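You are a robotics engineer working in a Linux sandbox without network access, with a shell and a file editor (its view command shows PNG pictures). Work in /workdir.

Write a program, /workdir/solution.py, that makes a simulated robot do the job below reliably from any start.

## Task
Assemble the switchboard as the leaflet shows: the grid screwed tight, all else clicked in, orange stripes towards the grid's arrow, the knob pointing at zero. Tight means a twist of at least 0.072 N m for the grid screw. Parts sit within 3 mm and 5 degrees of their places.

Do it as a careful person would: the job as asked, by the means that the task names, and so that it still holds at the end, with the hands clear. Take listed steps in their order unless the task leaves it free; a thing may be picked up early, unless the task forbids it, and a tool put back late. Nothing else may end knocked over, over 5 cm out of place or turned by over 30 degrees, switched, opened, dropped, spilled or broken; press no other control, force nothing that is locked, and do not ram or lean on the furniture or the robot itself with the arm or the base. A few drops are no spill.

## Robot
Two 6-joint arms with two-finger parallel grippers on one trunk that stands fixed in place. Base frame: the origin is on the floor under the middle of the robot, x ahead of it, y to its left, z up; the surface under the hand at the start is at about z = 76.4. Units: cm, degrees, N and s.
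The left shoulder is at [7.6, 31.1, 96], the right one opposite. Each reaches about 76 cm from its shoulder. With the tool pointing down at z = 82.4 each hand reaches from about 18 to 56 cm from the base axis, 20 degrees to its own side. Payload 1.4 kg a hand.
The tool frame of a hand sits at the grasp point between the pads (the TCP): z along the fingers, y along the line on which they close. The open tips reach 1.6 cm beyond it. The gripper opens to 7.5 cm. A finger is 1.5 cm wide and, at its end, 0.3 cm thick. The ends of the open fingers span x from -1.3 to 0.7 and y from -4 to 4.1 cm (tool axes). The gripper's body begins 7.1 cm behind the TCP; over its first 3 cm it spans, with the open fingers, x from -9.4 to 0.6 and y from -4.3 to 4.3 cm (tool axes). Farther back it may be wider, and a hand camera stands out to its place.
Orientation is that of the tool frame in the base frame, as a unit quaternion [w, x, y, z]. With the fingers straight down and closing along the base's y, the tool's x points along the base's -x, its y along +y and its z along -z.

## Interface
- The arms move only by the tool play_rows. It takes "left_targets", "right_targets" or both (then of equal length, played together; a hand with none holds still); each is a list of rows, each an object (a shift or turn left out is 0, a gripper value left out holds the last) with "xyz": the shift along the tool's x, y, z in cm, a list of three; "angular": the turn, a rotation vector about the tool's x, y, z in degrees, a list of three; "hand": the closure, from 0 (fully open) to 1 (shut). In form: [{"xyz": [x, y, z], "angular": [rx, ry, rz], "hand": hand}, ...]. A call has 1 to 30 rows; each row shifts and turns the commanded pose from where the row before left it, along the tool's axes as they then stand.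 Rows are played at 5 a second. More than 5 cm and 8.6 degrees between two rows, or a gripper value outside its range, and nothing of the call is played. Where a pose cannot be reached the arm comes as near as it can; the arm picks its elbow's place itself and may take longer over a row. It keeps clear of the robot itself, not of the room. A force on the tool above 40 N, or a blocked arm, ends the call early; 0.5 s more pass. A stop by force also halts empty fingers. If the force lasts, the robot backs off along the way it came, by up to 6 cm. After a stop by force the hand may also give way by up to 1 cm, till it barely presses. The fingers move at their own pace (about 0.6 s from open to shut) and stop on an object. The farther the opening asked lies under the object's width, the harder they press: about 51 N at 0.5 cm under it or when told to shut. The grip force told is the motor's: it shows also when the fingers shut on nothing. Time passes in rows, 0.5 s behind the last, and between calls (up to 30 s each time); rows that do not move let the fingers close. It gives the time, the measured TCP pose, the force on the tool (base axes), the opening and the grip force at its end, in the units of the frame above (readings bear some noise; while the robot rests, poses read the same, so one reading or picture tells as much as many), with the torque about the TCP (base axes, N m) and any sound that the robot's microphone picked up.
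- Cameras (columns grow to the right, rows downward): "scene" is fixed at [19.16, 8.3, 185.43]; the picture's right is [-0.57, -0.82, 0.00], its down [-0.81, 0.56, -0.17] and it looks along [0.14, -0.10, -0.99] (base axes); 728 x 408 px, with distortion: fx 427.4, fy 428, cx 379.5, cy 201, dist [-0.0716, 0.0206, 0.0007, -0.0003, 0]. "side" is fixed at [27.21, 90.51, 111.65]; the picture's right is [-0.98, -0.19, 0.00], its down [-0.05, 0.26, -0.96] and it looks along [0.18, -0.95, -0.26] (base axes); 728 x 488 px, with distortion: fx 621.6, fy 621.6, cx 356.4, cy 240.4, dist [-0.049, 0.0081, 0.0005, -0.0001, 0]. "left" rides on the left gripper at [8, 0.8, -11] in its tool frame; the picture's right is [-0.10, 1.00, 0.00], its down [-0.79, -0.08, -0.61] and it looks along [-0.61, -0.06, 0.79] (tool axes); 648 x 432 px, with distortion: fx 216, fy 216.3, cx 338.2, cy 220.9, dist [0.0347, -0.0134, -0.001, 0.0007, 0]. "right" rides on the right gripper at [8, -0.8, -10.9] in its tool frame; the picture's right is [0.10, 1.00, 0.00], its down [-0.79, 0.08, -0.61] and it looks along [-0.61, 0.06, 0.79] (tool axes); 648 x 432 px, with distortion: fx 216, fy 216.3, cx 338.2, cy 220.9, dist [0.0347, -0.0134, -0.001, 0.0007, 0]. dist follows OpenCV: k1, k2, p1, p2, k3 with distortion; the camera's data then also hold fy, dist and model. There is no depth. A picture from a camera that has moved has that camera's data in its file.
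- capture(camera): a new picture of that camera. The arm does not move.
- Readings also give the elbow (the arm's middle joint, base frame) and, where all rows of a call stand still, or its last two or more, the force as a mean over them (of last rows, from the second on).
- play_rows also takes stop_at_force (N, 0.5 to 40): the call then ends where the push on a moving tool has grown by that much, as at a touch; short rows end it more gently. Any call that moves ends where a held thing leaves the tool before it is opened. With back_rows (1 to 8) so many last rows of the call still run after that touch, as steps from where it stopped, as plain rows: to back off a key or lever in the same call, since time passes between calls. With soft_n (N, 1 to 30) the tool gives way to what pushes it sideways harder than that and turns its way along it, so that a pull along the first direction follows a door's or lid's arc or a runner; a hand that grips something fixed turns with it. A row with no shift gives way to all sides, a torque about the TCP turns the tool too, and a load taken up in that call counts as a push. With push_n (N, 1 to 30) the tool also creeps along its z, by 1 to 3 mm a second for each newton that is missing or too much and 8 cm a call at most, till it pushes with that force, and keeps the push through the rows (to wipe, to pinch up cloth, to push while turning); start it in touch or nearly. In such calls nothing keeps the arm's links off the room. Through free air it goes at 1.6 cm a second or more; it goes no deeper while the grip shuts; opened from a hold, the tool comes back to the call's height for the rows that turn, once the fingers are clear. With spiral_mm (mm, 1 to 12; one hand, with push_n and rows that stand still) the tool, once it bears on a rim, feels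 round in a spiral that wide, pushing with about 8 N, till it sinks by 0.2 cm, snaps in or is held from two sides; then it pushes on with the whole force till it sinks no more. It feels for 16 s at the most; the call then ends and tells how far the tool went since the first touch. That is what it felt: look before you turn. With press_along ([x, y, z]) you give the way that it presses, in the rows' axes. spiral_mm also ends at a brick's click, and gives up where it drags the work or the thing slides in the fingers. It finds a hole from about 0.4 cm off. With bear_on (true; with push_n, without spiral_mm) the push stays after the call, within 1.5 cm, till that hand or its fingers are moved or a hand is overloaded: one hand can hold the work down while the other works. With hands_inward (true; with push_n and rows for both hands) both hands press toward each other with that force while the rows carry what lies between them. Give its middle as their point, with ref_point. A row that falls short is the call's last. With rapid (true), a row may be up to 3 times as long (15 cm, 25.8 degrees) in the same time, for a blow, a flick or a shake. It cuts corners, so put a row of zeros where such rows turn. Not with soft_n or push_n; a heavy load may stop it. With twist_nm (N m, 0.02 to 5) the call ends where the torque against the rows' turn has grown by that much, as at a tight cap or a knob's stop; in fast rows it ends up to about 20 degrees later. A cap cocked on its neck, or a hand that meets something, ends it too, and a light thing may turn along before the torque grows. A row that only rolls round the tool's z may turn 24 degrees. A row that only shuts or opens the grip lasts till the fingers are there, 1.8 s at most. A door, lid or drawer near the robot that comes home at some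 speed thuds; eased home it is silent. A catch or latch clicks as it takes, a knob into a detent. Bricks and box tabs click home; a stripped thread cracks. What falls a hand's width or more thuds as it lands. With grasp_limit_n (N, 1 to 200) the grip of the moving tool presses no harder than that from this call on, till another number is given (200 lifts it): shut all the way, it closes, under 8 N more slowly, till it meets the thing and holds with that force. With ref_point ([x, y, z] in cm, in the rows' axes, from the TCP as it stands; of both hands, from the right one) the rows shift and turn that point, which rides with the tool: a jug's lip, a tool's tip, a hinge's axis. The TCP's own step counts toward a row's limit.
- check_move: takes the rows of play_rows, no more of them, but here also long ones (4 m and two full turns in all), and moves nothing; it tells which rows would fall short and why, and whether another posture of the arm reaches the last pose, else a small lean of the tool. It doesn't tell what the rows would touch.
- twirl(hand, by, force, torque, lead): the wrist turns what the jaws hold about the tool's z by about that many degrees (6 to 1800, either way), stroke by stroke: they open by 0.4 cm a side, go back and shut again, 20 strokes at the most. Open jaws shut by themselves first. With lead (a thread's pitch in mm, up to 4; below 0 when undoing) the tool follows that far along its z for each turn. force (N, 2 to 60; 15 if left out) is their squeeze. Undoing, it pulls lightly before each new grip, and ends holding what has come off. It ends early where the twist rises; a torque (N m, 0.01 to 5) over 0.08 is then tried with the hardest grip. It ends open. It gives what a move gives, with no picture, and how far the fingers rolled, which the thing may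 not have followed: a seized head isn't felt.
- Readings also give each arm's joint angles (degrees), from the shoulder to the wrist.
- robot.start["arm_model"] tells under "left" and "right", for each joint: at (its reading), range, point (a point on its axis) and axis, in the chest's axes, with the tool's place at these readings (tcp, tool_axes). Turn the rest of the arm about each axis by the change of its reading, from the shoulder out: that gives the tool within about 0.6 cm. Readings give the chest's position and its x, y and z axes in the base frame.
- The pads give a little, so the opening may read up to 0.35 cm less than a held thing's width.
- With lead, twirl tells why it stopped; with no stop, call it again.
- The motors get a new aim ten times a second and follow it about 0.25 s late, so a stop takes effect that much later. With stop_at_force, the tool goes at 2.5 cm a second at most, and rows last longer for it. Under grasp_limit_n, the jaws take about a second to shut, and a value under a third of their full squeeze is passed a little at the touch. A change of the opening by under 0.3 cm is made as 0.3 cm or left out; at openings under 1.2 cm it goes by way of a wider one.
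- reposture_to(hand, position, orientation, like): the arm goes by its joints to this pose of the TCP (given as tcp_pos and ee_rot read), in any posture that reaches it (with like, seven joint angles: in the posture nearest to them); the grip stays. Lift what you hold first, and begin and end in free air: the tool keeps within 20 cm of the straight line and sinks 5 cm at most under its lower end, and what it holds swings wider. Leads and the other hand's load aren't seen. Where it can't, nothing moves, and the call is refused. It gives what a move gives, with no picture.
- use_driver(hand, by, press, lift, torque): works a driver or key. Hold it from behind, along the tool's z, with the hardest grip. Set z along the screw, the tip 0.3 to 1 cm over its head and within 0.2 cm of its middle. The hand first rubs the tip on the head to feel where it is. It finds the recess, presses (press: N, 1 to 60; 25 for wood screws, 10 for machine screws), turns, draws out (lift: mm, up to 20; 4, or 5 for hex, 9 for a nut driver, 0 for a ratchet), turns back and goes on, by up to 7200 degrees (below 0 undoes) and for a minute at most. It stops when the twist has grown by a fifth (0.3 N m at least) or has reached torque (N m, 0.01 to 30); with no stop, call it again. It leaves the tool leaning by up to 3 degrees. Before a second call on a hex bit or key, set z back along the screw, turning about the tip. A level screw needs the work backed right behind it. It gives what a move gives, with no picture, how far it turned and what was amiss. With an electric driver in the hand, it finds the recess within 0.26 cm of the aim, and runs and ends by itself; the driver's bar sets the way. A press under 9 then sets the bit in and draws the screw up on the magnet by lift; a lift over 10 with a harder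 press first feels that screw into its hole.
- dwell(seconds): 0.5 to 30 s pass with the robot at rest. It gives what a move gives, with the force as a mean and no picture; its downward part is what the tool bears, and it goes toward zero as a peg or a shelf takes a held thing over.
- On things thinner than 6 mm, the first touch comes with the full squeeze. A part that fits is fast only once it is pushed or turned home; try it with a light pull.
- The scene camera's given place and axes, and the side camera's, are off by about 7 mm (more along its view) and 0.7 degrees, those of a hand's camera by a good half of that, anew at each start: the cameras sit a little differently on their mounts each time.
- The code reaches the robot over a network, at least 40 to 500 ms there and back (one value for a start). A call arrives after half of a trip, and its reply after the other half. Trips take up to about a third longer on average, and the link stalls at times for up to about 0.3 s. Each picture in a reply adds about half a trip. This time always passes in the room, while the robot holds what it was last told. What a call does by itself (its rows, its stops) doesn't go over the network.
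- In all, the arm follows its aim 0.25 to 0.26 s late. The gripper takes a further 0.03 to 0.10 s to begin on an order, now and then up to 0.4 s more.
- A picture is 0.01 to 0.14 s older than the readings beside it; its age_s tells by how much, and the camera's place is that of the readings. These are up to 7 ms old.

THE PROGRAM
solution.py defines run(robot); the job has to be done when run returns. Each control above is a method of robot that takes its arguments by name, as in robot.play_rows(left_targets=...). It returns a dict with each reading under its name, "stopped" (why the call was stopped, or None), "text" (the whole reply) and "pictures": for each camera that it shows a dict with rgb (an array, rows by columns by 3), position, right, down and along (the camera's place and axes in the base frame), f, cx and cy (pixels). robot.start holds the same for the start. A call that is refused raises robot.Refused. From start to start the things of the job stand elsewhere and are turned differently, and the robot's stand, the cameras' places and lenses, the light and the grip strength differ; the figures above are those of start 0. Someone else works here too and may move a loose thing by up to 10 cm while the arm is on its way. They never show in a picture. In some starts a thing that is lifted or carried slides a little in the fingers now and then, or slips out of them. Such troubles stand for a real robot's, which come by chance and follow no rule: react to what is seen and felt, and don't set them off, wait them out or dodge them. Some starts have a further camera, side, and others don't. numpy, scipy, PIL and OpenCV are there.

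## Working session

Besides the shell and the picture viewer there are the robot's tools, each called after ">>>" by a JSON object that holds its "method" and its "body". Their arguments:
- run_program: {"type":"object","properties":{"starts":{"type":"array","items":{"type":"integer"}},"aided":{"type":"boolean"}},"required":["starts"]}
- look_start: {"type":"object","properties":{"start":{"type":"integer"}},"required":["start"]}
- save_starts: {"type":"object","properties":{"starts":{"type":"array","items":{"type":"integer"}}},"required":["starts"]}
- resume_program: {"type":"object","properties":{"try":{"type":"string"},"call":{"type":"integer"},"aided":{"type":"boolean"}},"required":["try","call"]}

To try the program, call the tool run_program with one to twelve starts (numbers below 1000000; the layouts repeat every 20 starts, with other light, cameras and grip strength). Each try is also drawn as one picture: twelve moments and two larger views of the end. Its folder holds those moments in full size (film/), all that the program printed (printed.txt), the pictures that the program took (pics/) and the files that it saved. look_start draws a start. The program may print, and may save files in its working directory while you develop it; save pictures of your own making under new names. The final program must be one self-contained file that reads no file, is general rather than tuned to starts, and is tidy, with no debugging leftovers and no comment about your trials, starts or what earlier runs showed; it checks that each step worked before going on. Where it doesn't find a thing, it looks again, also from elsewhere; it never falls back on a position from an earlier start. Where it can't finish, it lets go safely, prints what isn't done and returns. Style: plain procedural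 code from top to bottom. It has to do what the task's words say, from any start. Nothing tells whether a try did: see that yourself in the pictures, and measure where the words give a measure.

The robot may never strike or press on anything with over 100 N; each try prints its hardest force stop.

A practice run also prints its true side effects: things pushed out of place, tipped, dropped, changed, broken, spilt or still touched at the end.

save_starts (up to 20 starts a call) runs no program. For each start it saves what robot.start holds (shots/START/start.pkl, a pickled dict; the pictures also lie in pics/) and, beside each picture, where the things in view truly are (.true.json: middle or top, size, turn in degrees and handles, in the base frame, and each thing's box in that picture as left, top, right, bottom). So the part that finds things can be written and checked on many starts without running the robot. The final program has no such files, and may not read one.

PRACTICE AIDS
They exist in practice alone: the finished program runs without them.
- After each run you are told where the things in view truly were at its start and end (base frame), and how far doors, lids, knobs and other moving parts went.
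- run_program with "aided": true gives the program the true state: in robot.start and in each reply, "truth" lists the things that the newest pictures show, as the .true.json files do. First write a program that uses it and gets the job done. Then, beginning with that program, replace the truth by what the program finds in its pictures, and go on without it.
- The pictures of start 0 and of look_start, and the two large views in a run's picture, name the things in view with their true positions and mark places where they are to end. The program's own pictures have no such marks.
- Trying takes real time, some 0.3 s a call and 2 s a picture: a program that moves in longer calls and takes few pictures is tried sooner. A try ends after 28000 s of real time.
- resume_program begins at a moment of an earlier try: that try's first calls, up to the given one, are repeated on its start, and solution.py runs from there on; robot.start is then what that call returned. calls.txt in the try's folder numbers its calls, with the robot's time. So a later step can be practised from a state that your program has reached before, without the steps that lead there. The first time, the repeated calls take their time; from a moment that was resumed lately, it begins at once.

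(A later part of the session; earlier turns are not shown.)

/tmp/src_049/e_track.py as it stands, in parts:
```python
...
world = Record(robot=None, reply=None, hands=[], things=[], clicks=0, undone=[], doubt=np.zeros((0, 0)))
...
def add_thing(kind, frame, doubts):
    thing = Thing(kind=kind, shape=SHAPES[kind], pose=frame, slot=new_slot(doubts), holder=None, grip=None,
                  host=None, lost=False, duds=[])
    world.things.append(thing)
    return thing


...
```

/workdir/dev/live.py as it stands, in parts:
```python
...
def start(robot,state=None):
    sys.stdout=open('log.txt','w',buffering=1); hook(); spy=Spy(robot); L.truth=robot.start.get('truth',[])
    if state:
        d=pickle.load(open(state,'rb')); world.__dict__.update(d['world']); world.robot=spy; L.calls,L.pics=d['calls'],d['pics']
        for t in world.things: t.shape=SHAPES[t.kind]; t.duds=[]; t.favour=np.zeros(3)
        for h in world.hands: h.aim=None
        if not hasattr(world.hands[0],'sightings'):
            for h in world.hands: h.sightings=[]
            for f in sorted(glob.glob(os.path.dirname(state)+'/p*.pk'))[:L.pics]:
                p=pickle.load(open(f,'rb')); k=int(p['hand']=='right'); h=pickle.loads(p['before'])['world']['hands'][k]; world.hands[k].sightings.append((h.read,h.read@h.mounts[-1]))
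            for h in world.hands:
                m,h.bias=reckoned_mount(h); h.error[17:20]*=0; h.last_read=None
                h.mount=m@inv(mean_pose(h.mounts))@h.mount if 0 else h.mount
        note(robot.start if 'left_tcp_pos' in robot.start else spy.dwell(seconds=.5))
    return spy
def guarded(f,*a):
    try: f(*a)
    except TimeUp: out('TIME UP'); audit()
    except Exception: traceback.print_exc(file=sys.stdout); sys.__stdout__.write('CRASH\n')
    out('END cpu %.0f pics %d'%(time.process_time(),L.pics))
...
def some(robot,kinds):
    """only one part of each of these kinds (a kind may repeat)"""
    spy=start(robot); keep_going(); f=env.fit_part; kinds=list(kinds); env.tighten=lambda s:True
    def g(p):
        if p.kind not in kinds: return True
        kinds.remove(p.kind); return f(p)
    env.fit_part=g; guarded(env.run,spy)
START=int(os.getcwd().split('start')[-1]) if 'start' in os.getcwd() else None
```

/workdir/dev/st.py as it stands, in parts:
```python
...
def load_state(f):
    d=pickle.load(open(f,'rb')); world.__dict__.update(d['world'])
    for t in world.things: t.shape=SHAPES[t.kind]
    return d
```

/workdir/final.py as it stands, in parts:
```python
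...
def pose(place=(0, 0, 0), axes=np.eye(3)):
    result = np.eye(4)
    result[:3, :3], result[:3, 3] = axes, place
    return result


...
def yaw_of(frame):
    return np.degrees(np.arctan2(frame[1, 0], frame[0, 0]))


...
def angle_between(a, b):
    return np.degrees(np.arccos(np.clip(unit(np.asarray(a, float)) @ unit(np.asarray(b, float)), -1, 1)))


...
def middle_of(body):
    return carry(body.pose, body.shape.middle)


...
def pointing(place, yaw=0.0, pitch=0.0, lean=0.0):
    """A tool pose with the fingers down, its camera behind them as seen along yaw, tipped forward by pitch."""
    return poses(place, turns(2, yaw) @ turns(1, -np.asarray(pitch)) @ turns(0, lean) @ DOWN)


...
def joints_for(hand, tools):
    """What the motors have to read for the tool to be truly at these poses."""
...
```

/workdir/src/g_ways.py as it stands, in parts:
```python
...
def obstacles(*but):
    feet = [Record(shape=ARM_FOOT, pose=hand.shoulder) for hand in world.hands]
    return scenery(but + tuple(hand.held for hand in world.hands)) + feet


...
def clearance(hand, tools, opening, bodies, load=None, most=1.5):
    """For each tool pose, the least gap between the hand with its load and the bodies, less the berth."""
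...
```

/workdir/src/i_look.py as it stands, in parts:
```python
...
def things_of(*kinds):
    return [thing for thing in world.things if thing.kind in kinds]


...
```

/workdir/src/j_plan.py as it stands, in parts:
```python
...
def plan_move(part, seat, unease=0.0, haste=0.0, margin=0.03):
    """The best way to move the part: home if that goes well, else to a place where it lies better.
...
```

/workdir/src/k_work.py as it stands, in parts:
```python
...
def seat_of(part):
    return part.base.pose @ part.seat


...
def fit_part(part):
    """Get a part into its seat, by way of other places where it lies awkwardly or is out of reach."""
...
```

```bash
cd /workdir/dev; sed -i "s/host=None, lost=False, duds=\[\])/host=None, lost=False, duds=[], misses=[])/" ../src/e_track.py; sed -i "s/for t in world.things: t.shape=SHAPES\[t.kind\]; t.duds=\[\];/for t in world.things: t.shape=SHAPES[t.kind]; t.duds=[]; t.misses=[];/; s/for h in world.hands: h.aim=None/for h in world.hands: h.aim=None; h.wide=False/" live.py; cat st.py; ls ../runs/049_start50/*.state; cat > t111.py <<'E'
from st import *
np.set_printoptions(suppress=True,precision=2)
for f,kind in (('049_start58/791regulator','socket'),('049_start59/636socket','indicator'),('049_start50/633fuse','fuse'),('049_start50/633fuse','indicator')):
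    load_state('/workdir/runs/'+f+'.state')
    for t in world.things: t.misses=[]
    p=things_of(kind)[0]; p.lost=False
    for k in range(4):
        t0=time.time(); plan=plan_move(p,seat_of(p),0.5*k)
        T=p.pose@plan.grip
        print(f,kind,middle_of(p),plan.hand.name,plan.home,'cost %.1f'%plan.cost,'yaw %.0f'%yaw_of(T),'tilt %.0f'%angle_between(T[:3,2],-UP),plan.away,'%.1fs'%(time.time()-t0))
        p.misses.append((plan.hand,T))
for h in world.hands:
    s=np.sign(h.shoulder[1,3]); print(joints_for(h,pointing((13,53*s,100),70*s,10)), clearance(h,pointing((13,53*s,100),70*s,10)[None],7.5,obstacles(),None,4),clearance(h,pointing((26,37*s,99),15*s,10)[None],7.5,obstacles(),None,4))
E
python3 t111.py
```

```text
from env import *
import env
np.set_printoptions(suppress=True,linewidth=200,precision=2)
env.Thing.__module__='env'
def load_state(f):
    d=pickle.load(open(f,'rb')); world.__dict__.update(d['world'])
    for t in world.things: t.shape=SHAPES[t.kind]
    return d
../runs/049_start50/109screw.state
../runs/049_start50/161screw.state
../runs/049_start50/215tighten.state
../runs/049_start50/331tighten.state
../runs/049_start50/438rocker.state
../runs/049_start50/469rocker.state
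../runs/049_start50/529rocker.state
../runs/049_start50/52grid.state
../runs/049_start50/559rocker.state
../runs/049_start50/633fuse.state
../runs/049_start50/727indicator.state
../runs/049_start50/789socket.state
../runs/049_start50/829regulator.state
../runs/049_start50/867knob.state
../runs/049_start50/934plate.state
../runs/049_start50/ready.state
049_start58/791regulator socket [ 20.59 -32.    78.3 ] right False cost 4.3 yaw 179 tilt 17 [0.  0.  3.5] 0.8s
049_start58/791regulator socket [ 20.59 -32.    78.3 ] right False cost 4.9 yaw 179 tilt 17 [0.  0.  3.5] 0.6s
049_start58/791regulator socket [ 20.59 -32.    78.3 ] right False cost 6.9 yaw 179 tilt 23 [0.  0.  3.5] 0.6s
049_start58/791regulator socket [ 20.59 -32.    78.3 ] right False cost 10.0 yaw 179 tilt 17 [0.  0.  3.5] 0.7s
049_start59/636socket indicator [ 18.51 -22.53  77.61] right False cost 23.2 yaw 171 tilt 9 [ 3.96 -0.57  1.5 ] 0.7s
049_start59/636socket indicator [ 18.51 -22.53  77.61] right False cost 24.0 yaw 171 tilt 9 [ 3.96 -0.57  1.5 ] 0.6s
049_start59/636socket indicator [ 18.51 -22.53  77.61] right False cost 25.8 yaw 171 tilt 9 [ 3.96 -0.57  1.5 ] 0.6s
049_start59/636socket indicator [ 18.51 -22.53  77.61] right False cost 28.1 yaw 171 tilt 9 [ 3.96 -0.57  1.5 ] 0.6s
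049_start50/633fuse fuse [ 30.13 -35.15  78.55] right False cost 6.6 yaw -53 tilt 22 [0.  0.  3.5] 2.5s
049_start50/633fuse fuse [ 30.13 -35.15  78.55] left False cost 6.9 yaw 126 tilt 52 [0.  0.  3.5] 3.0s
049_start50/633fuse fuse [ 30.13 -35.15  78.55] right False cost 7.6 yaw -53 tilt 22 [0.  0.  3.5] 2.7s
049_start50/633fuse fuse [ 30.13 -35.15  78.55] left False cost 8.3 yaw 126 tilt 52 [0.  0.  3.5] 2.5s
049_start50/633fuse indicator [ 30.5  -26.87  78.58] right False cost 5.6 yaw 173 tilt 26 [0.  0.  3.5] 1.0s
049_start50/633fuse indicator [ 30.5  -26.87  78.58] right False cost 6.1 yaw 173 tilt 26 [0.  0.  3.5] 1.5s
049_start50/633fuse indicator [ 30.5  -26.87  78.58] right False cost 7.9 yaw 173 tilt 32 [0.  0.  3.5] 2.5s
049_start50/633fuse indicator [ 30.5  -26.87  78.58] right False cost 10.9 yaw 173 tilt 32 [0.  0.  3.5] 2.8s
[ 71.45  -6.04 105.37  71.52  -0.35   0.45] [2.81] [2.81]
[-72.6   -7.47 106.39  71.32   3.03   1.03] [2.81] [2.22]
```

```bash
cd /workdir; cat > solution.py <<'E'
import sys; sys.path.insert(0,'/workdir/dev')
from live import *
def run(robot): some(robot,{50:('grid','fuse','indicator'),58:('grid','socket'),59:('grid','indicator')}[START])
E
```

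```text
(no output)
```

>>> {"method": "run_program", "body": {"starts": [50,58,59], "aided": true}}

```text
start 50: the program ran to its end; ended at 345 s after 192 calls; force stops 0; side effects: none; picture: runs/051_start50/film.png
truly, at the start (base frame, cm): surface box middle [39.5, -13.0, 79.1], turned -90.0 degrees; module grid middle [53.0, 11.5, 78.8], turned -90.0 degrees; grid screw middle [63.7, -19.5, 77.1], turned -1.0 degrees; rocker switch module middle [38.0, 2.0, 79.0], turned -90.0 degrees; rocker switch module middle [38.0, 7.8, 79.0], turned -90.0 degrees; rocker switch module middle [38.0, 13.6, 79.0], turned -90.0 degrees; rocker switch module middle [38.0, 19.4, 79.0], turned -90.0 degrees; red indicator module middle [29.8, -26.9, 78.5], turned 171.0 degrees; black fuse module middle [29.4, -35.1, 78.5], turned -56.0 degrees; three-pin module middle [32.6, -43.9, 78.7], turned -104.0 degrees; fan regulator module middle [41.2, -45.8, 79.1], turned -74.0 degrees; regulator knob middle [41.0, -30.5, 78.1], turned -90.0 degrees; face plate middle [53.5, -38.5, 78.7], turned -90.0 degrees; switchboard kit board middle [45.0, -13.0, 77.2], turned -90.0 degrees; cross screwdriver middle [52.5, -13.1, 78.8], turned -90.0 degrees
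truly, at the end (base frame, cm): surface box middle [39.5, -13.2, 79.1], turned -90.0 degrees; module grid middle [39.5, -13.2, 81.1], turned -90.0 degrees; grid screw middle [63.7, -19.5, 77.1], turned -1.0 degrees; grid screw middle [61.7, -26.9, 77.6], turned 37.0 degrees; rocker switch module middle [38.0, 2.0, 79.0], turned -90.0 degrees; rocker switch module middle [38.0, 7.8, 79.0], turned -90.0 degrees; rocker switch module middle [38.0, 13.6, 79.0], turned -90.0 degrees; rocker switch module middle [38.0, 19.4, 79.0], turned -90.0 degrees; red indicator module middle [43.4, -18.4, 81.1], turned -90.0 degrees; black fuse module middle [35.6, -13.2, 81.2], turned -90.0 degrees; three-pin module middle [32.6, -43.9, 78.7], turned -104.0 degrees; fan regulator module middle [41.2, -45.8, 79.1], turned -74.0 degrees; regulator knob middle [41.0, -30.5, 78.1], turned -90.0 degrees; face plate middle [53.5, -38.5, 78.7], turned -90.0 degrees; switchboard kit board middle [45.0, -13.0, 77.2], turned -90.0 degrees; cross screwdriver middle [52.5, -13.0, 78.8], turned -89.0 degrees

start 58: the program ran to its end; ended at 313 s after 147 calls; force stops 0; side effects: none; picture: runs/051_start58/film.png
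truly, at the start (base frame, cm): surface box middle [34.5, -8.0, 79.1], turned -90.0 degrees; module grid middle [48.0, 16.5, 78.8], turned -90.0 degrees; grid screw middle [53.5, -12.8, 78.1], turned -90.0 degrees; grid screw middle [53.5, -17.2, 78.1], turned -90.0 degrees; rocker switch module middle [33.0, 7.0, 79.0], turned -90.0 degrees; rocker switch module middle [33.0, 12.8, 79.0], turned -90.0 degrees; rocker switch module middle [33.0, 18.6, 79.0], turned -90.0 degrees; rocker switch module middle [33.0, 24.4, 79.0], turned -90.0 degrees; red indicator module middle [24.5, -43.3, 78.5], turned -179.0 degrees; black fuse module middle [33.5, -29.7, 78.5], turned -90.0 degrees; three-pin module middle [21.3, -32.3, 78.3], turned 174.0 degrees; fan regulator module middle [28.9, -24.1, 79.1], turned 0.0 degrees; regulator knob middle [34.4, -22.3, 78.1], turned 78.0 degrees; face plate middle [48.5, -33.5, 78.7], turned -90.0 degrees; switchboard kit board middle [40.0, -8.0, 77.2], turned -90.0 degrees; cross screwdriver middle [47.5, -8.0, 78.8], turned -90.0 degrees
truly, at the end (base frame, cm): surface box middle [34.4, -8.0, 79.1], turned -90.0 degrees; module grid middle [34.4, -7.9, 81.1], turned -90.0 degrees; grid screw middle [53.5, -12.8, 78.1], turned -90.0 degrees; grid screw middle [53.5, -17.2, 78.1], turned -90.0 degrees; rocker switch module middle [33.0, 7.0, 79.0], turned -90.0 degrees; rocker switch module middle [33.0, 12.8, 79.0], turned -90.0 degrees; rocker switch module middle [33.0, 18.6, 79.0], turned -90.0 degrees; rocker switch module middle [33.0, 24.4, 79.0], turned -90.0 degrees; red indicator module middle [24.5, -43.3, 78.5], turned -179.0 degrees; black fuse module middle [33.5, -29.7, 78.5], turned -90.0 degrees; three-pin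 module middle [30.5, -3.9, 80.9], turned -90.0 degrees; fan regulator module middle [28.9, -24.1, 79.1], turned 0.0 degrees; regulator knob middle [34.4, -22.3, 78.1], turned 78.0 degrees; face plate middle [48.5, -33.5, 78.7], turned -90.0 degrees; switchboard kit board middle [40.0, -8.0, 77.2], turned -90.0 degrees; yellow t-shirt middle [27.7, -72.7, 77.5], its own corners (two of the hem, then the upper outer ends) [[38.6, -70.0, 77.7], [38.5, -77.5, 77.2], [30.6, -79.4, 77.3], [30.6, -66.4, 77.5]], the middle of its top edge [38.8, -72.3, 77.3], 29% lying open

start 59: the program ran to its end; ended at 467 s after 235 calls; force stops 0; side effects: none; picture: runs/051_start59/film.png
truly, at the start (base frame, cm): surface box middle [33.2, 7.7, 79.1], turned -88.0 degrees; module grid middle [46.0, 32.6, 78.8], turned -88.0 degrees; grid screw middle [57.7, -1.9, 76.7], turned -49.0 degrees; rocker switch module middle [31.3, 22.7, 79.0], turned -88.0 degrees; rocker switch module middle [31.1, 28.5, 79.0], turned -88.0 degrees; rocker switch module middle [31.0, 34.3, 79.0], turned -88.0 degrees; rocker switch module middle [30.8, 40.1, 79.0], turned -88.0 degrees; red indicator module middle [19.1, -22.4, 77.9], turned 172.0 degrees; black fuse module middle [34.8, -18.4, 78.5], turned 40.0 degrees; three-pin module middle [30.8, -28.3, 78.7], turned -16.0 degrees; fan regulator module middle [34.6, -10.4, 79.1], turned 24.0 degrees; regulator knob middle [26.5, -6.5, 78.1], turned 44.0 degrees; face plate middle [47.9, -17.4, 78.7], turned -88.0 degrees; switchboard kit board middle [38.7, 7.9, 77.2], turned -88.0 degrees; cross screwdriver middle [46.2, 8.0, 78.8], turned -88.0 degrees; switchboard leaflet middle [71.4, 14.9, 89.7], turned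 -84.0 degrees
truly, at the end (base frame, cm): surface box middle [33.2, 7.7, 79.1], turned -88.0 degrees; module grid middle [33.3, 7.7, 81.1], turned -88.0 degrees; grid screw middle [56.4, 3.6, 77.2], turned 74.0 degrees; grid screw middle [57.7, -1.9, 76.7], turned -49.0 degrees; rocker switch module middle [31.3, 22.7, 79.0], turned -88.0 degrees; rocker switch module middle [31.1, 28.5, 79.0], turned -88.0 degrees; rocker switch module middle [31.0, 34.3, 79.0], turned -88.0 degrees; rocker switch module middle [30.8, 40.1, 79.0], turned -88.0 degrees; red indicator module middle [19.1, -22.4, 77.9], turned 172.0 degrees; black fuse module middle [34.8, -18.4, 78.5], turned 40.0 degrees; three-pin module middle [30.8, -28.3, 78.7], turned -16.0 degrees; fan regulator module middle [34.6, -10.4, 79.1], turned 24.0 degrees; regulator knob middle [26.5, -6.5, 78.1], turned 44.0 degrees; face plate middle [47.9, -17.4, 78.7], turned -88.0 degrees; yellow t-shirt middle [27.6, -57.8, 77.5], its own corners (two of the hem, then the upper outer ends) [[38.6, -55.0, 77.7], [38.5, -62.5, 77.2], [30.6, -64.4, 77.3], [30.6, -51.4, 77.5]], the middle of its top edge [38.8, -57.3, 77.3], 29% lying open; right tool box catch middle [53.8, -57.7, 89.6], turned to 0.0 degrees (shut 0.0, open 100.0)
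truly, parts that move: right tool box catch turns from 0 (shut) to 100 (open) degrees: 0 at the start, 0 to 0 on the way, 0 at the end
```

```bash
cd /workdir; ./sec 051 50 fuse; ./sec 051 50 indicator; echo; ./sec 051 58 socket; echo; L=50 ./sec 051 59 indicator
```

```text
c95 FIT fuse
c99 inspect True fuse[30.1, -34.9, 78.6] yaw -142 tilt 84 TRUE d[-0.07 -0.08 -0.02] yaw 34 tilt 90
c99 plan right stage cost 7.2 tilt 18 hold 66 w4.6 open 6.2 pad [-0.3 1.08] lean 0 away [0. 0. 3.5] rest [34.61 -31.5 77.3] 0
c109 take True w 4.52 g 57.0 slip [0.01 0.01 -0.02 0.16 0.48 -0.28] TRUE d[0.05 -0.06 0.05] yaw -30 tilt 90
c116 set_down fuse[34.6, -31.5, 78.9] yaw 36 tilt 0
c118 afresh indicator [0.06 -0.02 0. -0.01 0.05 -1.88] 71/0.51
c120 . p43 r ind:81/0.4 
c120 inspect True fuse[33.9, -30.7, 79.0] yaw 37 tilt 1 TRUE d[0.04 0. -0.04] yaw -143 tilt 0
c120 plan right HOME cost 0.9 tilt 7 hold 6 w4.6 open 6.2 pad [0.1 1.08] lean 0 away [0. 0. 3.5]
c124 . p45 r ind:109/0.0 MISSED indicator 
c128 take True w 4.52 g 57.3 slip [0.05 0.01 0.04 -0.07 -0.79 0.01] TRUE d[-0.07 0.06 0.05] yaw -143 tilt 0
c134 line_up True off [0.01 -0.01 1.78 -0.53 0.04 0.15] TRUE d[-0.02 -0.07 0.05] yaw 0 tilt 3
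c137 press 4 lev [1. 3. -0.] drift 0.05 bend 0.2 F 3 h 1.00
c140 bear CLICK calls 3 lev [1. 3. -0.] drift 0.05 bend 0.4 F 4 h 0.13
c142 put_home True off [-0. 0. 0. -0. -0. -0.] TRUE d[0.09 0.13 0.13] yaw 0 tilt 2
c142 FIT fuse -> True cpu 58
c142 FIT indicator
c146 inspect True indicator[30.5, -26.8, 78.6] yaw 82 tilt 87 TRUE d[-0.05 -0.06 -0.02] yaw -98 tilt 90
c146 plan right stage cost 5.6 tilt 27 hold 60 w4.6 open 6.2 pad [0.1 1.08] lean 0 away [0. 0. 3.5] rest [34.61 -28.5 77.31] 0
c154 take True w 4.52 g 57.4 slip [0.02 0.01 -0. 0.2 -0.34 -0.06] TRUE d[-0.07 -0.1 0.08] yaw 145 tilt 90
c160 set_down indicator[34.6, -28.5, 78.8] yaw 36 tilt 0
c162 . p55 r fus:33/0.3 MISSED fuse 
c164 inspect True indicator[34.4, -28.0, 78.9] yaw -143 tilt 0 TRUE d[0.07 -0.01 -0.03] yaw -143 tilt 0
c164 plan right HOME cost 0.9 tilt 6 hold 6 w4.6 open 6.2 pad [0.1 1.08] lean 0 away [0. 0. 3.5]
c167 . p57 r fus:59/0.3 MISSED fuse 
c175 . p59 r ind:95/0.7 fus:51/0.3 MISSED fuse 
c175 take True w 4.48 g 57.1 slip [-0.04 0.01 -0.03 0.06 -0.8 -0.1] TRUE d[-0.06 0.06 0.03] yaw -143 tilt 0
c180 line_up True off [-0.03 0.04 1.85 -0.16 -0.01 0.18] TRUE d[0.02 -0.16 -0.01] yaw 1 tilt 3
c183 press 4 lev [1. 3. -0.] drift 0.03 bend 0.2 F 4 h 1.04
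c187 bear CLICK calls 4 lev [1. 3. -0.] drift 0.05 bend 0.4 F 4 h 0.09
c189 put_home True off [0. 0. 0. 0. -0. -0.] TRUE d[-0.01 -0.01 0.04] yaw 1 tilt 2
c189 FIT indicator -> True cpu 69

c92 FIT socket
c94 afresh fuse [0.04 -0.15 -0. 0.13 0.11 -0.78] 88/0.64
c96 . p36 r fus:57/0.0 MISSED fuse 
c96 inspect True socket[20.8, -32.1, 78.4] yaw -95 tilt 13 TRUE d[0. 0.1 -0.03] yaw -96 tilt 13
c96 plan right stage cost 4.6 tilt 17 hold 30 w4.6 open 6.2 pad [-0.3 1.08] lean 0 away [0. 0. 3.5] rest [39.93 13.5 77.29] 0
c104 take True w 4.51 g 51.1 slip [-0.07 0.01 -0.02 0.06 -0.16 0.16] TRUE d[0.1 0.06 0.06] yaw -96 tilt 14
c110 set_down socket[39.9, 13.5, 78.6] yaw 72 tilt 0
c115 inspect True socket[39.9, 13.5, 78.7] yaw 72 tilt 1 TRUE d[0.03 -0.06 0.04] yaw 72 tilt 0
c115 plan left HOME cost 0.7 tilt 1 hold 0 w4.6 open 6.2 pad [0.1 1.08] lean 0 away [0. 0. 3.5]
c124 take True w 4.51 g 50.9 slip [-0.06 -0. -0.12 -0.06 -0.43 0.21] TRUE d[0.02 0.02 -0.] yaw 72 tilt 0
c129 line_up True off [-0.03 -0.04 1.86 -0.08 0.23 -0.1] TRUE d[0.02 0.04 0.08] yaw 1 tilt 0
c132 press 4 lev [3. -2. -0.] drift 0.09 bend 0.1 F 1 h 0.08
c138 press 4 lev [-2. 0. -0.] drift 0.07 bend 0.3 F 1 dz -1.05
c142 bear CLICK calls 4 lev [-2. 0. -0.] drift 0.05 bend 0.4 F 4 dz -0.14
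c143 click_in True TRUE d[0.06 0.15 -0.07] yaw 0 tilt 0
c143 put_home True off [-0. 0. -0. -0. -0. -0.] TRUE d[0.08 0.1 0.04] yaw 0 tilt 0
c143 FIT socket -> True cpu 46

c81 FIT indicator
c85 afresh regulator [-0.03 -0.16 0.01 -0. 0.05 0.2] 49/0.75
c85 inspect False indicator[30.5, 22.9, 79.0] yaw -178 tilt 1 TRUE d[-12.2 -45.02 -1.02] yaw -98 tilt 180
c85 seek indicator
c89 seek -> True
c89 indicator[30.5, 22.9, 78.9] yaw 2 tilt 1 TRUE d[-12.18 -45.03 -0.96] yaw -98 tilt 180
c93 inspect False indicator[30.5, 22.9, 78.9] yaw 2 tilt 1 TRUE d[-12.15 -45.03 -0.95] yaw -98 tilt 180
c93 seek indicator
c101 afresh rocker [0.01 0.06 -0.02 1.48 -0.27 0.35] 50/0.59
c112 . p49 r roc:87/0.4 
c117 afresh rocker [-0.09 0.05 -0. 0.02 0.02 -1.65] 44/0.61
c120 . p52 r roc:40/0.2 MISSED rocker 
c122 . p53 r roc:86/0.0 MISSED rocker 
c129 . p56 l roc:43/0.1 MISSED rocker 
c134 afresh rocker [0.01 -0.22 0. -0.02 -0.62 1.08] 51/0.62
c134 seek -> True
c134 indicator[30.6, 22.8, 79.0] yaw 1 tilt 2 TRUE d[-12.19 -45.03 -1.04] yaw -98 tilt 180
c139 inspect False indicator[30.6, 22.8, 79.0] yaw 1 tilt 2 TRUE d[-12.24 -45.02 -1.04] yaw -98 tilt 180
c139 seek indicator
c143 seek -> True
c143 indicator[30.5, 22.7, 79.0] yaw 2 tilt 5 TRUE d[-12.21 -44.92 -1.08] yaw -98 tilt 180
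c147 inspect False indicator[30.5, 22.7, 79.0] yaw 2 tilt 5 TRUE d[-12.2 -44.92 -1.08] yaw -98 tilt 180
c147 seek indicator
c151 seek -> True
c151 indicator[16.7, 8.0, 77.8] yaw 114 tilt 89 TRUE d[1.7 -30.26 0.14] yaw -98 tilt 180
c153 . p67 l roc:51/0.0 MISSED rocker 
c155 inspect False indicator[16.7, 8.0, 77.8] yaw 114 tilt 89 TRUE d[1.68 -30.27 0.14] yaw -98 tilt 180
c155 seek indicator
c159 seek -> True
c159 indicator[30.5, 22.7, 79.1] yaw 1 tilt 5 TRUE d[-12.2 -44.9 -1.13] yaw -98 tilt 180
c163 inspect False indicator[30.5, 22.7, 79.1] yaw 1 tilt 5 TRUE d[-12.16 -44.89 -1.13] yaw -98 tilt 180
c163 seek indicator
c167 seek -> True
c167 indicator[17.7, 8.5, 79.1] yaw -83 tilt 102 TRUE d[0.69 -30.77 -1.18] yaw -98 tilt 180
c171 inspect False indicator[17.7, 8.5, 79.1] yaw -83 tilt 102 TRUE d[0.65 -30.74 -1.18] yaw -98 tilt 180
c171 seek indicator
c188 . p84 r roc:52/0.0 MISSED rocker 
c198 . p88 r roc:42/0.1 MISSED rocker 
c200 . p89 r roc:86/0.0 MISSED rocker 
c205 seek -> True
c205 indicator[27.3, 11.4, 82.7] yaw -83 tilt 102 TRUE d[-8.92 -33.58 -4.76] yaw -98 tilt 180
c209 inspect False indicator[27.3, 11.4, 82.7] yaw -83 tilt 102 TRUE d[-8.93 -33.59 -4.76] yaw -98 tilt 180
c209 seek indicator
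c213 . p95 l roc:51/0.0 MISSED rocker 
c226 . p101 r roc:52/0.4 
c228 seek -> True
c228 indicator[67.5, -35.1, 77.7] yaw 83 tilt 93 TRUE d[-49.15 12.91 0.23] yaw -98 tilt 180
c232 inspect False indicator[67.5, -35.1, 77.7] yaw 83 tilt 93 TRUE d[-49.15 12.91 0.23] yaw -98 tilt 180
c232 FIT indicator -> False cpu 139
```

```bash
cd /workdir; grep -v "\. p[0-9]" runs/051_start59/log.txt | sed -n 1,32p | cut -c1-170; grep -v "\. p[0-9]" runs/049_start59/log.txt | sed -n 3,24p | cut -c1-170
```

```text
   12 c10     calibrate left True
   28 c24     calibrate right True
   46 c36   ready True board[38.0, 8.0, 77.2] yaw 2 tilt 0 box[32.6, 7.8, 79.1] yaw 1 tilt 0 [-0.04  0.77  0.54  0.17 -0.16 -0.7 ] [-0.21  0.09  0.13  0.25 -1.18 -0.01] [
   46 c36   == state ready
   46 c36   seek grid plate driver knob rocker rocker rocker rocker indicator fuse socket regulator
   66 c47   seek -> True
   66 c47      grid[45.2, 32.8, 78.9] yaw 2 tilt 1  TRUE d[ 0.21 -0.05 -0.01] yaw 2 tilt 0
   66 c47      plate[47.4, -17.2, 78.7] yaw 2 tilt 1  TRUE d[-0.16 -0.09  0.08] yaw 2 tilt 0
   66 c47      driver[45.7, 18.7, 78.9] yaw 177 tilt 1 
   66 c47      knob[25.9, -6.4, 78.2] yaw 142 tilt 2  TRUE d[-0.1   0.04 -0.03] yaw 134 tilt 0
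   66 c47      rocker[18.6, -22.3, 77.8] yaw -98 tilt 177  TRUE d[12.04 45.21  1.2 ] yaw 2 tilt 0
   66 c47      rocker[30.2, 34.6, 79.3] yaw 2 tilt 11  TRUE d[ 0.15 -0.14 -0.21] yaw 2 tilt 0
   66 c47      rocker[30.3, 28.7, 79.2] yaw 2 tilt 4  TRUE d[ 0.16 -0.07 -0.1 ] yaw 2 tilt 0
   66 c47      rocker[30.0, 40.2, 79.0] yaw 1 tilt 2  TRUE d[0.22 0.03 0.03] yaw 2 tilt 0
   66 c47      indicator[30.4, 22.9, 79.0] yaw -178 tilt 5  TRUE d[-12.03 -45.14  -1.08] yaw -98 tilt 180
   66 c47      fuse[34.3, -18.3, 78.6] yaw -49 tilt 87  TRUE d[-0.22  0.04 -0.02] yaw 130 tilt 90
   66 c47      socket[30.4, -28.2, 78.7] yaw 75 tilt 4  TRUE d[-0.3   0.09  0.07] yaw 74 tilt 0
   66 c47      regulator[34.0, -10.2, 79.2] yaw 114 tilt 1  TRUE d[-0.1  -0.02 -0.03] yaw 114 tilt 0
   66 c47   seek screw screw
   90 c51   seek -> True
   90 c51      screw[55.9, 3.9, 77.2] yaw 175 tilt 176  TRUE d[-0.23 -0.22  0.01] yaw 164 tilt 180
   90 c51      screw[57.3, -1.7, 76.7] yaw -171 tilt 78  TRUE d[-0.26 -0.13  0.01] yaw 41 tilt 78
   90 c51   == state 51grid
   90 c51   FIT grid
  105 c56     inspect True grid[45.2, 32.8, 78.9] yaw 2 tilt 0  TRUE d[ 0.12 -0.04 -0.02] yaw 2 tilt 0
  105 c56     plan left HOME cost 1.0 tilt 0 hold 0 w1.3 open 2.9 pad [0.4  1.22] lean 0 away [0.  0.  3.5]
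  110 c58       afresh indicator [ 0.02 -0.   -0.01 -0.93  1.96 -0.35] 98/0.51
  113 c60       afresh rocker [ 0.1  -0.05 -0.05 -4.72 -0.13  1.02] 110/0.54
  119 c65     take True w 1.3 g 57.8 slip [ 0.09 -0.    0.02 -0.07 -0.12 -0.11]  TRUE d[ 0.18 -0.13 -0.09] yaw 1 tilt 0
  129 c73       line_up True off [ 0.04 -0.    0.87 -0.1  -0.09 -0.04]  TRUE d[ 0.06  0.   -0.01] yaw 2 tilt 0
  133 c75       press 4 lev [ 3. -3. -0.] drift 0.05 bend 0.2 F 2 h -0.03
  141 c81       off_seat 0.13 1.0  TRUE d[ 0.02 -0.04 -0.04] yaw 2 tilt 0
   48 c36   ready True board[38.0, 8.0, 77.2] yaw 2 tilt 0 box[32.6, 7.8, 79.1] yaw 2 tilt 0 [ 0.    0.79  0.52  0.25 -0.22 -0.69] [-0.18  0.03  0.14  0.18 -1.2  -0.  ] [
   48 c36   == state ready
   48 c36   seek grid plate driver knob rocker rocker rocker rocker indicator fuse socket regulator
   67 c47   seek -> True
   67 c47      grid[45.2, 32.8, 78.9] yaw 2 tilt 0  TRUE d[ 0.2  -0.01 -0.06] yaw 2 tilt 0
   67 c47      plate[47.4, -17.2, 78.7] yaw 2 tilt 1  TRUE d[-0.18 -0.1   0.04] yaw 2 tilt 0
   67 c47      driver[45.5, 7.8, 78.8] yaw -0 tilt 0 
   67 c47      knob[25.9, -6.4, 78.2] yaw 134 tilt 2  TRUE d[-0.11  0.06 -0.05] yaw 134 tilt 0
   67 c47      rocker[30.4, 28.6, 79.1] yaw 4 tilt 4  TRUE d[ 0.09  0.04 -0.05] yaw 2 tilt 0
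   67 c47      rocker[30.3, 34.6, 79.4] yaw 2 tilt 10  TRUE d[ 0.06 -0.08 -0.38] yaw 2 tilt 0
   67 c47      rocker[30.5, 22.6, 79.0] yaw 3 tilt 5  TRUE d[0.21 0.23 0.05] yaw 2 tilt 0
   67 c47      rocker[30.0, 40.2, 79.0] yaw 1 tilt 2  TRUE d[0.21 0.09 0.01] yaw 2 tilt 0
   67 c47      indicator[18.6, -22.4, 78.0] yaw -98 tilt 175  TRUE d[-0.21  0.15 -0.06] yaw -98 tilt 180
   67 c47      fuse[34.3, -18.3, 78.5] yaw -49 tilt 87  TRUE d[-0.22  0.05 -0.01] yaw 130 tilt 90
   67 c47      socket[30.3, -28.3, 78.7] yaw 74 tilt 4  TRUE d[-0.19  0.19  0.06] yaw 74 tilt 0
   67 c47      regulator[34.0, -10.2, 79.2] yaw 115 tilt 1  TRUE d[-0.12 -0.02 -0.04] yaw 114 tilt 0
   67 c47   seek screw screw
   91 c51   seek -> True
   91 c51      screw[55.9, 3.9, 77.3] yaw -171 tilt 177  TRUE d[-0.23 -0.25 -0.  ] yaw 164 tilt 180
   91 c51      screw[57.3, -1.7, 76.8] yaw -170 tilt 77  TRUE d[-0.26 -0.17 -0.  ] yaw 41 tilt 78
   91 c51   == state 51grid
   91 c51   FIT grid
```

```bash
cd /workdir; cat >> dev/live.py <<'E'
def one(robot,state,kind):
    spy=start(robot,state)
    guarded(lambda:env.fit_part(next(t for t in things_of(kind) if t.host is None)))
E
cat > solution.py <<'E'
import sys; sys.path.insert(0,'/workdir/dev')
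from live import *
def run(robot): one(robot,'/workdir/runs/049_start59/590indicator.state','indicator')
E
```

```text
(no output)
```

>>> {"method": "resume_program", "body": {"try": "049_start59", "call": 590, "aided": true}}

```text
start 59: the program ran to its end; ended at 1388 s after 211 calls; force stops 0; side effects: none; picture: runs/052_start59/film.png
truly, at the start (base frame, cm): surface box middle [33.2, 7.7, 79.1], turned -88.0 degrees; module grid middle [46.0, 32.6, 78.8], turned -88.0 degrees; grid screw middle [57.7, -1.9, 76.7], turned -49.0 degrees; rocker switch module middle [31.3, 22.7, 79.0], turned -88.0 degrees; rocker switch module middle [31.1, 28.5, 79.0], turned -88.0 degrees; rocker switch module middle [31.0, 34.3, 79.0], turned -88.0 degrees; rocker switch module middle [30.8, 40.1, 79.0], turned -88.0 degrees; red indicator module middle [19.1, -22.4, 77.9], turned 172.0 degrees; black fuse module middle [34.8, -18.4, 78.5], turned 40.0 degrees; three-pin module middle [30.8, -28.3, 78.7], turned -16.0 degrees; fan regulator module middle [34.6, -10.4, 79.1], turned 24.0 degrees; regulator knob middle [26.5, -6.5, 78.1], turned 44.0 degrees; face plate middle [47.9, -17.4, 78.7], turned -88.0 degrees; switchboard kit board middle [38.7, 7.9, 77.2], turned -88.0 degrees; cross screwdriver middle [46.2, 8.0, 78.8], turned -88.0 degrees; switchboard leaflet middle [71.4, 14.9, 89.7], turned -84.0 degrees
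truly, at the end (base frame, cm): surface box middle [32.4, 8.0, 79.1], turned -88.0 degrees; module grid middle [32.3, 8.1, 81.1], turned -88.0 degrees; grid screw middle [32.6, 0.2, 80.5], turned 2.0 degrees; rocker switch module middle [36.1, 13.4, 81.2], turned -88.0 degrees; rocker switch module middle [36.1, 10.8, 81.2], turned -88.0 degrees; rocker switch module middle [36.2, 8.2, 81.2], turned -88.0 degrees; rocker switch module middle [36.3, 5.6, 81.2], turned -88.0 degrees; red indicator module middle [36.3, 3.0, 81.1], turned 92.0 degrees; black fuse module middle [28.4, 8.0, 81.1], turned -89.0 degrees; three-pin module middle [30.1, -28.3, 78.7], turned -16.0 degrees; fan regulator module middle [34.6, -10.4, 79.1], turned 24.0 degrees; regulator knob middle [26.5, -6.5, 78.1], turned 44.0 degrees; face plate middle [47.9, -17.4, 78.7], turned -88.0 degrees; switchboard kit board middle [38.7, 7.9, 77.2], turned -88.0 degrees; cross screwdriver middle [46.2, 8.0, 78.8], turned -88.0 degrees; yellow t-shirt middle [27.6, -57.8, 77.5], its own corners (two of the hem, then the upper outer ends) [[38.6, -55.0, 77.7], [38.5, -62.5, 77.2], [30.6, -64.4, 77.3], [30.6, -51.4, 77.5]], the middle of its top edge [38.8, -57.3, 77.3], 29% lying open
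truly, parts that move: right tool box catch turns from 0 (shut) to 100 (open) degrees: 0 at the start, 0 to 0 on the way, 0 at the end
```

```bash
cd /workdir; ls -d runs/052*; L=60 ./sec 052 59 indicator
```

```text
runs/052_start59
c590 FIT indicator
c594 inspect True indicator[18.5, -22.4, 77.9] yaw -98 tilt 176 TRUE d[0.12 0.02 0.08] yaw -98 tilt 180
c594 plan right stage cost 22.3 tilt 10 hold 174 w4.6 open 6.2 pad [0.1 1.08] lean 0 away [0.61 0.03 3.45] rest [28.61 -16.5 80.34] 180
c603 take True w 4.54 g 58.4 slip [0.05 0. 0.01 -0.3 -0.07 0.51] TRUE d[0.2 -0.06 0.07] yaw -98 tilt 180
c609 set_down indicator[28.6, -16.5, 78.8] yaw 1 tilt 180
c613 inspect True indicator[28.6, -16.4, 78.7] yaw 1 tilt 179 TRUE d[-0.06 -0. 0.18] yaw 2 tilt 180
c613 plan right stage cost 20.2 tilt 23 hold 156 w4.6 open 6.2 pad [0.1 1.08] lean 0 away [0. 0. 3.5] rest [28.02 -17.92 78.51] 90
c623 take True w 4.54 g 58.2 slip [-0.11 -0. 0.01 -0.06 -0.27 -0.01] TRUE d[0.05 0.04 0.16] yaw 2 tilt 179
c625 afresh socket [-0.71 0.05 -0.02 0.01 0.04 -1.07] 122/0.60
c625 afresh regulator [0.08 0.18 0.01 -0.01 -0.02 0.08] 66/0.89
c625 . p134 r ind:42/0.0 MISSED indicator 
c629 set_down indicator[28.6, -16.5, 78.5] yaw 157 tilt 90
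c633 inspect True indicator[28.4, -16.8, 78.5] yaw 156 tilt 86 TRUE d[-0. -0.1 0.08] yaw -28 tilt 90
c633 plan left stage cost 6.1 tilt 38 hold 48 w4.6 open 6.2 pad [0.1 1.08] lean 0 away [0. 0. 3.5] rest [31.61 25.5 77.32] 0
c637 . p137 l reg:165/0.0 MISSED regulator 
c639 . p138 l reg:311/0.0 MISSED regulator 
c645 . p139 l ind:62/0.8 reg:194/0.0 MISSED regulator 
c645 take True w 4.54 g 57.9 slip [0.02 -0. -0.05 -0.02 0.41 -0.1] TRUE d[0.05 -0.02 0.07] yaw 84 tilt 90
c652 set_down indicator[31.6, 25.5, 78.9] yaw 1 tilt 0
c656 inspect True indicator[31.7, 25.8, 79.0] yaw 2 tilt 1 TRUE d[-0.1 -0.04 -0.01] yaw -178 tilt 0
c656 plan left HOME cost 0.8 tilt 1 hold 0 w4.6 open 6.2 pad [0.1 1.08] lean 0 away [0. 0. 3.5]
c666 take True w 4.5 g 57.7 slip [-0.04 -0.01 0.01 -0.11 -1.43 0.06] TRUE d[-0.12 0.05 0.13] yaw -179 tilt 0
c668 . p146 l ind:94/0.0 MISSED indicator 
c668 sight FAILED indicator (np.int64(94), 0)
c668 line_up False off [-0.1 0.06 4.75 -0.48 0.17 0.12] TRUE d[-0. 0.04 0.08] yaw -179 tilt 1
c668 put_home False off [-0.1 0.06 4.75 -0.48 0.17 0.12] TRUE d[-0. 0.04 0.08] yaw -179 tilt 1
c674 set_down indicator[31.6, 25.5, 78.9] yaw 37 tilt 0
c678 inspect True indicator[31.6, 25.6, 79.1] yaw 40 tilt 0 TRUE d[-0.08 0.07 -0.16] yaw -140 tilt 0
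c678 plan left HOME cost 0.9 tilt 6 hold 6 w4.6 open 6.2 pad [0.1 1.08] lean 0 away [0. 0. 3.5]
c688 take True w 4.54 g 58.0 slip [0.02 0. 0.01 -0.02 -1.42 -0.07] TRUE d[-0.06 0.08 0.03] yaw -140 tilt 0
c690 . p153 l ind:93/0.0 MISSED indicator 
c690 sight FAILED indicator (np.int64(93), 0)
c690 line_up False off [-0.25 -0.13 4.58 -0.19 -0.01 -0.12] TRUE d[0.04 0.05 -0.06] yaw -179 tilt 3
c690 put_home False off [-0.25 -0.13 4.58 -0.19 -0.01 -0.12] TRUE d[0.04 0.05 -0.06] yaw -179 tilt 3
c692 . p154 l ind:98/0.7 fus:85/0.4 
c696 set_down indicator[31.6, 25.5, 78.9] yaw 85 tilt 0
c700 . p156 l gri:75/0.2 MISSED grid 
c700 inspect True indicator[31.6, 25.4, 78.9] yaw 85 tilt 2 TRUE d[-0.04 0.07 0.02] yaw -94 tilt 0
c700 plan left HOME cost 1.4 tilt 8 hold 6 w4.6 open 6.2 pad [0.1 1.08] lean 0 away [0. 0. 3.5]
c703 . p157 l fus:90/0.3 MISSED fuse 
c705 . p158 l fus:81/0.4 
c710 . p159 l ind:92/0.7 fus:90/0.4 
c710 take True w 4.5 g 57.9 slip [-0.07 -0. 0.01 0.16 -0.71 -0.08] TRUE d[-0.21 0.03 0.12] yaw -95 tilt 0
c712 . p160 l ind:83/0.0 MISSED indicator 
c712 sight FAILED indicator (np.int64(83), 0)
c712 line_up False off [0.14 0.06 4.71 0.13 -0.24 0.26] TRUE d[0.06 0.17 0.03] yaw -178 tilt 2
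c712 put_home False off [0.14 0.06 4.71 0.13 -0.24 0.26] TRUE d[0.06 0.17 0.03] yaw -178 tilt 2
c718 set_down indicator[31.6, 25.5, 78.8] yaw 37 tilt 0
c722 . p163 l fus:65/0.3 MISSED fuse 
c722 inspect True indicator[31.5, 25.5, 79.0] yaw 38 tilt 1 TRUE d[-0.11 0.03 -0.03] yaw -143 tilt 0
c722 plan left HOME cost 1.3 tilt 13 hold 12 w4.6 open 6.2 pad [0.4 1.22] lean 0 away [0. 0. 3.5]
c731 take True w 4.5 g 58.1 slip [-0.07 -0. -0.01 0.07 -1.39 0.18] TRUE d[-0.09 0.13 0.06] yaw -143 tilt 0
c733 . p167 l ind:83/0.5 
c737 line_up True off [0.04 -0.04 1.78 0.12 0.23 0.05] TRUE d[0.05 0.18 0.05] yaw -178 tilt 3
c740 press 4 lev [-1. -0. 0.] drift 0.03 bend 0.0 F 5 h 1.35
c746 press 4 lev [-1. -0. 0.] drift 0.04 bend 0.0 F 4 h 1.34
c752 press 4 lev [-1. -0. 0.] drift 0.03 bend 0.0 F 4 h 1.30
c756 press 4 lev [-1. -0. 0.] drift 0.04 bend 0.2 F 4 h 1.31
c761 press 4 lev [-1. -0. 0.] drift 0.11 bend 0.1 F 4 h 1.28
c766 press 4 lev [-1. -0. 0.] drift 0.06 bend 0.2 F 3 h 1.20
```

```bash
cd /workdir; L=100 ./sec 052 59 indicator | sed -n '61,$p'; for x in "49 536" "52 566" "55 86" "56 514" "56 626" "58 88" "58 516"; do set -- $x; echo "--- $1"; grep -B7 -m1 " c$2 *put_home False" runs/049_start$1/log.txt | sed -E 's/ +/ /g' | cut -c1-170; done
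```

```text
c770 . p169 l ind:78/0.5 fus:95/0.4 
c773 . p170 l ind:80/0.6 fus:118/0.4 
c775 line_up True off [-0.06 -0.08 1.77 -0.02 -0.14 -0.29] TRUE d[0.06 0.15 0.07] yaw -178 tilt 3
c778 press 4 lev [-1. -0. -0.] drift 0.03 bend 0.2 F 4 h 1.29
c784 press 4 lev [-1. -0. 0.] drift 0.07 bend 0.0 F 4 h 1.31
c790 press 4 lev [-1. -0. 0.] drift 0.03 bend 0.2 F 4 h 1.30
c796 press 4 lev [-1. -0. 0.] drift 0.03 bend 0.1 F 2 h 0.82
c799 bear CLICK calls 3 lev [-1. -0. 0.] drift 0.02 bend 0.3 F 4 h 0.03
c801 put_home True off [0. 0. 0. -0. 0. -0.] TRUE d[-0.08 -0.09 0.04] yaw -178 tilt 3
c801 FIT indicator -> True cpu 50
--- 49
 1163 c529 . p119 l 
 1169 c533 . p120 l roc:82/0.8 
 1169 c533 take True w 4.51 g 55.1 slip [ 0.02 0.01 0.04 0.29 -1.28 -0.07] TRUE d[-0.12 0.09 0.11] yaw 1 tilt 0
 1175 c535 said: left hand out of reach, approached as far as the arm can: row 2 (row 2: joint 4 at its end (1 is at the shoulder); short by 2.2 cm and 6.0 degrees)
 1176 c536 said: left hand out of reach, approached as far as the arm can: row 2 (row 2: joint 4 at its end (1 is at the shoulder); short by 0.8 cm and 1.0 degrees)
 1176 c536 travel FAILED left
 1176 c536 line_up False off [-1.28 1.42 4.26 0.54 2.22 -1.11] TRUE d[-0.17 0.23 -0.03] yaw -2 tilt 3
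 1176 c536 put_home False off [-1.28 1.42 4.26 0.54 2.22 -1.11] TRUE d[-0.17 0.23 -0.03] yaw -2 tilt 3
--- 52
 985 c564 afresh box [ 0.69 -0.61 -0. -0.01 0.01 -0.5 ] 731/0.86
 985 c564 . p118 l roc:75/0.7 ALL OFF
 989 c566 afresh box [ 0.93 -0.91 0.04 0.1 0.1 -0.66] 689/0.87
 989 c566 afresh indicator [ 0.08 -0.27 0. -0.01 0.01 0.23] 58/0.54
 989 c566 . p119 l roc:72/0.7 
 989 c566 slide FAILED left room -7 F [-1. 1. -0.]
 989 c566 line_up False off [-0.84 1.69 3.88 1.06 -1.74 2.93] TRUE d[-0.14 0.16 0.08] yaw 6 tilt 4
 989 c566 put_home False off [-0.84 1.69 3.88 1.06 -1.74 2.93] TRUE d[-0.14 0.16 0.08] yaw 6 tilt 4
--- 55
 162 c73 . p31 l gri:373/0.8 
 165 c76 . p32 l gri:378/0.8 
 165 c76 line_up True off [0.01 0.09 0.71 0.14 0.1 0.15] TRUE d[0.08 0.01 0.05] yaw 1 tilt 0
 171 c79 press 4 lev [-8. -4. -0.] drift 0.55 bend 1.6 F 2 h 0.19
 182 c84 . p33 r 
 186 c86 . p34 r 
 186 c86 off_seat 0.66 2.8 TRUE d[-0.02 0.01 -0.05] yaw 1 tilt 4
 186 c86 put_home False off [ 0.65 -0. 0.21 -0. -2.75 0.3 ] TRUE d[-0.02 0.01 -0.05] yaw 1 tilt 4
--- 56
 1012 c512 afresh rocker [ 0.01 -0.09 0.04 -1.8 0.22 0.03] 101/0.62
 1012 c512 . p109 l roc:101/0.6 
 1012 c512 take True w 4.51 g 56.0 slip [-0.01 0. -0.02 0.31 -1.82 -0.12] TRUE d[-0.19 0.05 0.09] yaw 4 tilt 0
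 1016 c514 afresh box [ 0.14 -0.49 0.07 -0.16 0.06 0.25] 629/0.79
 1016 c514 . p110 l boa:116/0.3 pla:30/0.4 roc:92/0.6 reg:46/0.2 MISSED board regulator 
 1016 c514 slide FAILED left room -5 F [-2. 0. 7.]
 1016 c514 line_up False off [-0.7 2.22 3.47 2.94 1.95 -1.91] TRUE d[-0.07 -0.02 -0.02] yaw 6 tilt 6
 1016 c514 put_home False off [-0.7 2.22 3.47 2.94 1.95 -1.91] TRUE d[-0.07 -0.02 -0.02] yaw 6 tilt 6
--- 56
 1198 c622 take True w 4.51 g 56.6 slip [-0.01 -0. -0.17 0.28 -1.94 -0.17] TRUE d[0.21 0.05 0.08] yaw 3 tilt 0
 1203 c624 . p133 l roc:51/0.4 roc:87/0.7 ALL OFF
 1205 c626 afresh box [ 0.07 -0.24 0. -0.01 0.01 -0.11] 754/0.80
 1205 c626 afresh board [ 0.07 -0.23 -0. 0. 0. 0.01] 113/0.93
 1205 c626 . p134 l roc:78/0.8 
 1205 c626 slide FAILED left room -3 F [-1. 2. 0.]
 1205 c626 line_up False off [-0.97 1.8 3.45 2.8 1.66 -1.64] TRUE d[-0.01 0.1 0.01] yaw 6 tilt 7
 1205 c626 put_home False off [-0.97 1.8 3.45 2.8 1.66 -1.64] TRUE d[-0.01 0.1 0.01] yaw 6 tilt 7
--- 58
 161 c76 . p32 l gri:606/0.7 
 164 c79 . p33 l gri:608/0.7 
 164 c79 line_up True off [ 0.03 0. 0.79 0.16 0.08 -0.16] TRUE d[ 0.07 0. -0.03] yaw 1 tilt 0
 169 c81 press 4 lev [ 1. -1. -0.] drift 0.07 bend 0.0 F 2 h 0.01
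 180 c86 . p34 r 
 184 c88 . p35 r 
 184 c88 off_seat 0.13 1.6 TRUE d[ 0.08 -0.01 0.02] yaw 0 tilt 0
 184 c88 put_home False off [-0.09 -0.08 0.04 1.57 0.31 -0.35] TRUE d[ 0.08 -0.01 0.02] yaw 0 tilt 0
--- 58
 1085 c512 take True w 4.51 g 50.7 slip [ 0.04 -0.01 0.04 0.2 -0.91 -0.2 ] TRUE d[-0.1 0.12 0.13] yaw 1 tilt 0
 1089 c514 afresh box [ 1.01 -0.72 0. 0. 0.03 -0.72] 580/0.87
 1089 c514 . p105 l roc:63/0.7 ALL OFF
 1093 c516 afresh box [ 1.04 -0.8 0.03 0.06 0.06 -0.75] 630/0.85
 1093 c516 . p106 l roc:67/0.7 
 1093 c516 slide FAILED left room -7 F [-0. 1. -1.]
 1093 c516 line_up False off [-0.28 0.91 3.23 0.16 -2.17 -0.14] TRUE d[0.05 0.08 0.11] yaw -7 tilt 4
 1093 c516 put_home False off [-0.28 0.91 3.23 0.16 -2.17 -0.14] TRUE d[0.05 0.08 0.11] yaw -7 tilt 4
```

```bash
cd /workdir/dev; cat pk.py | head -30; S=2 C=2 python3 pk.py 052 59 146 153 160 167
```

```text
# pk.py RUN START n n n  : tile logged looks with overlays (env S scale, C columns, CROP x0,y0,x1,y1, RAW=1)
from env import *
d=glob.glob(f'/workdir/runs/{sys.argv[1]}*start{sys.argv[2]}')[0]; ims=[]; s=float(os.environ.get('S',1))
for n in sys.argv[3:]:
    v=load_pk(f'{d}/p{int(n):03d}.pk'); hb=[Record(shape=PALM,pose=v.d["tool"])]+[Record(shape=f,pose=v.d['tool']@flat(0,sd*v.d['width']/2,0)) for f,sd in zip(FINGERS,(1,-1))]
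    im=draw(v,[] if os.environ.get('RAW') else v.bodies,hb,s) if not os.environ.get('RAW') else cv2.resize((255*(np.clip(v.rgb[...,::-1],0,255)/255)**.75).astype('u1'),None,fx=s,fy=s,interpolation=cv2.INTER_CUBIC)
    if os.environ.get('CROP'): a,b,c,e=(int(int(x)*s) for x in os.environ['CROP'].split(',')); im=im[b:e,a:c]
    ims.append(label(im,n))
tile(ims,int(os.environ.get('C',2)))
```

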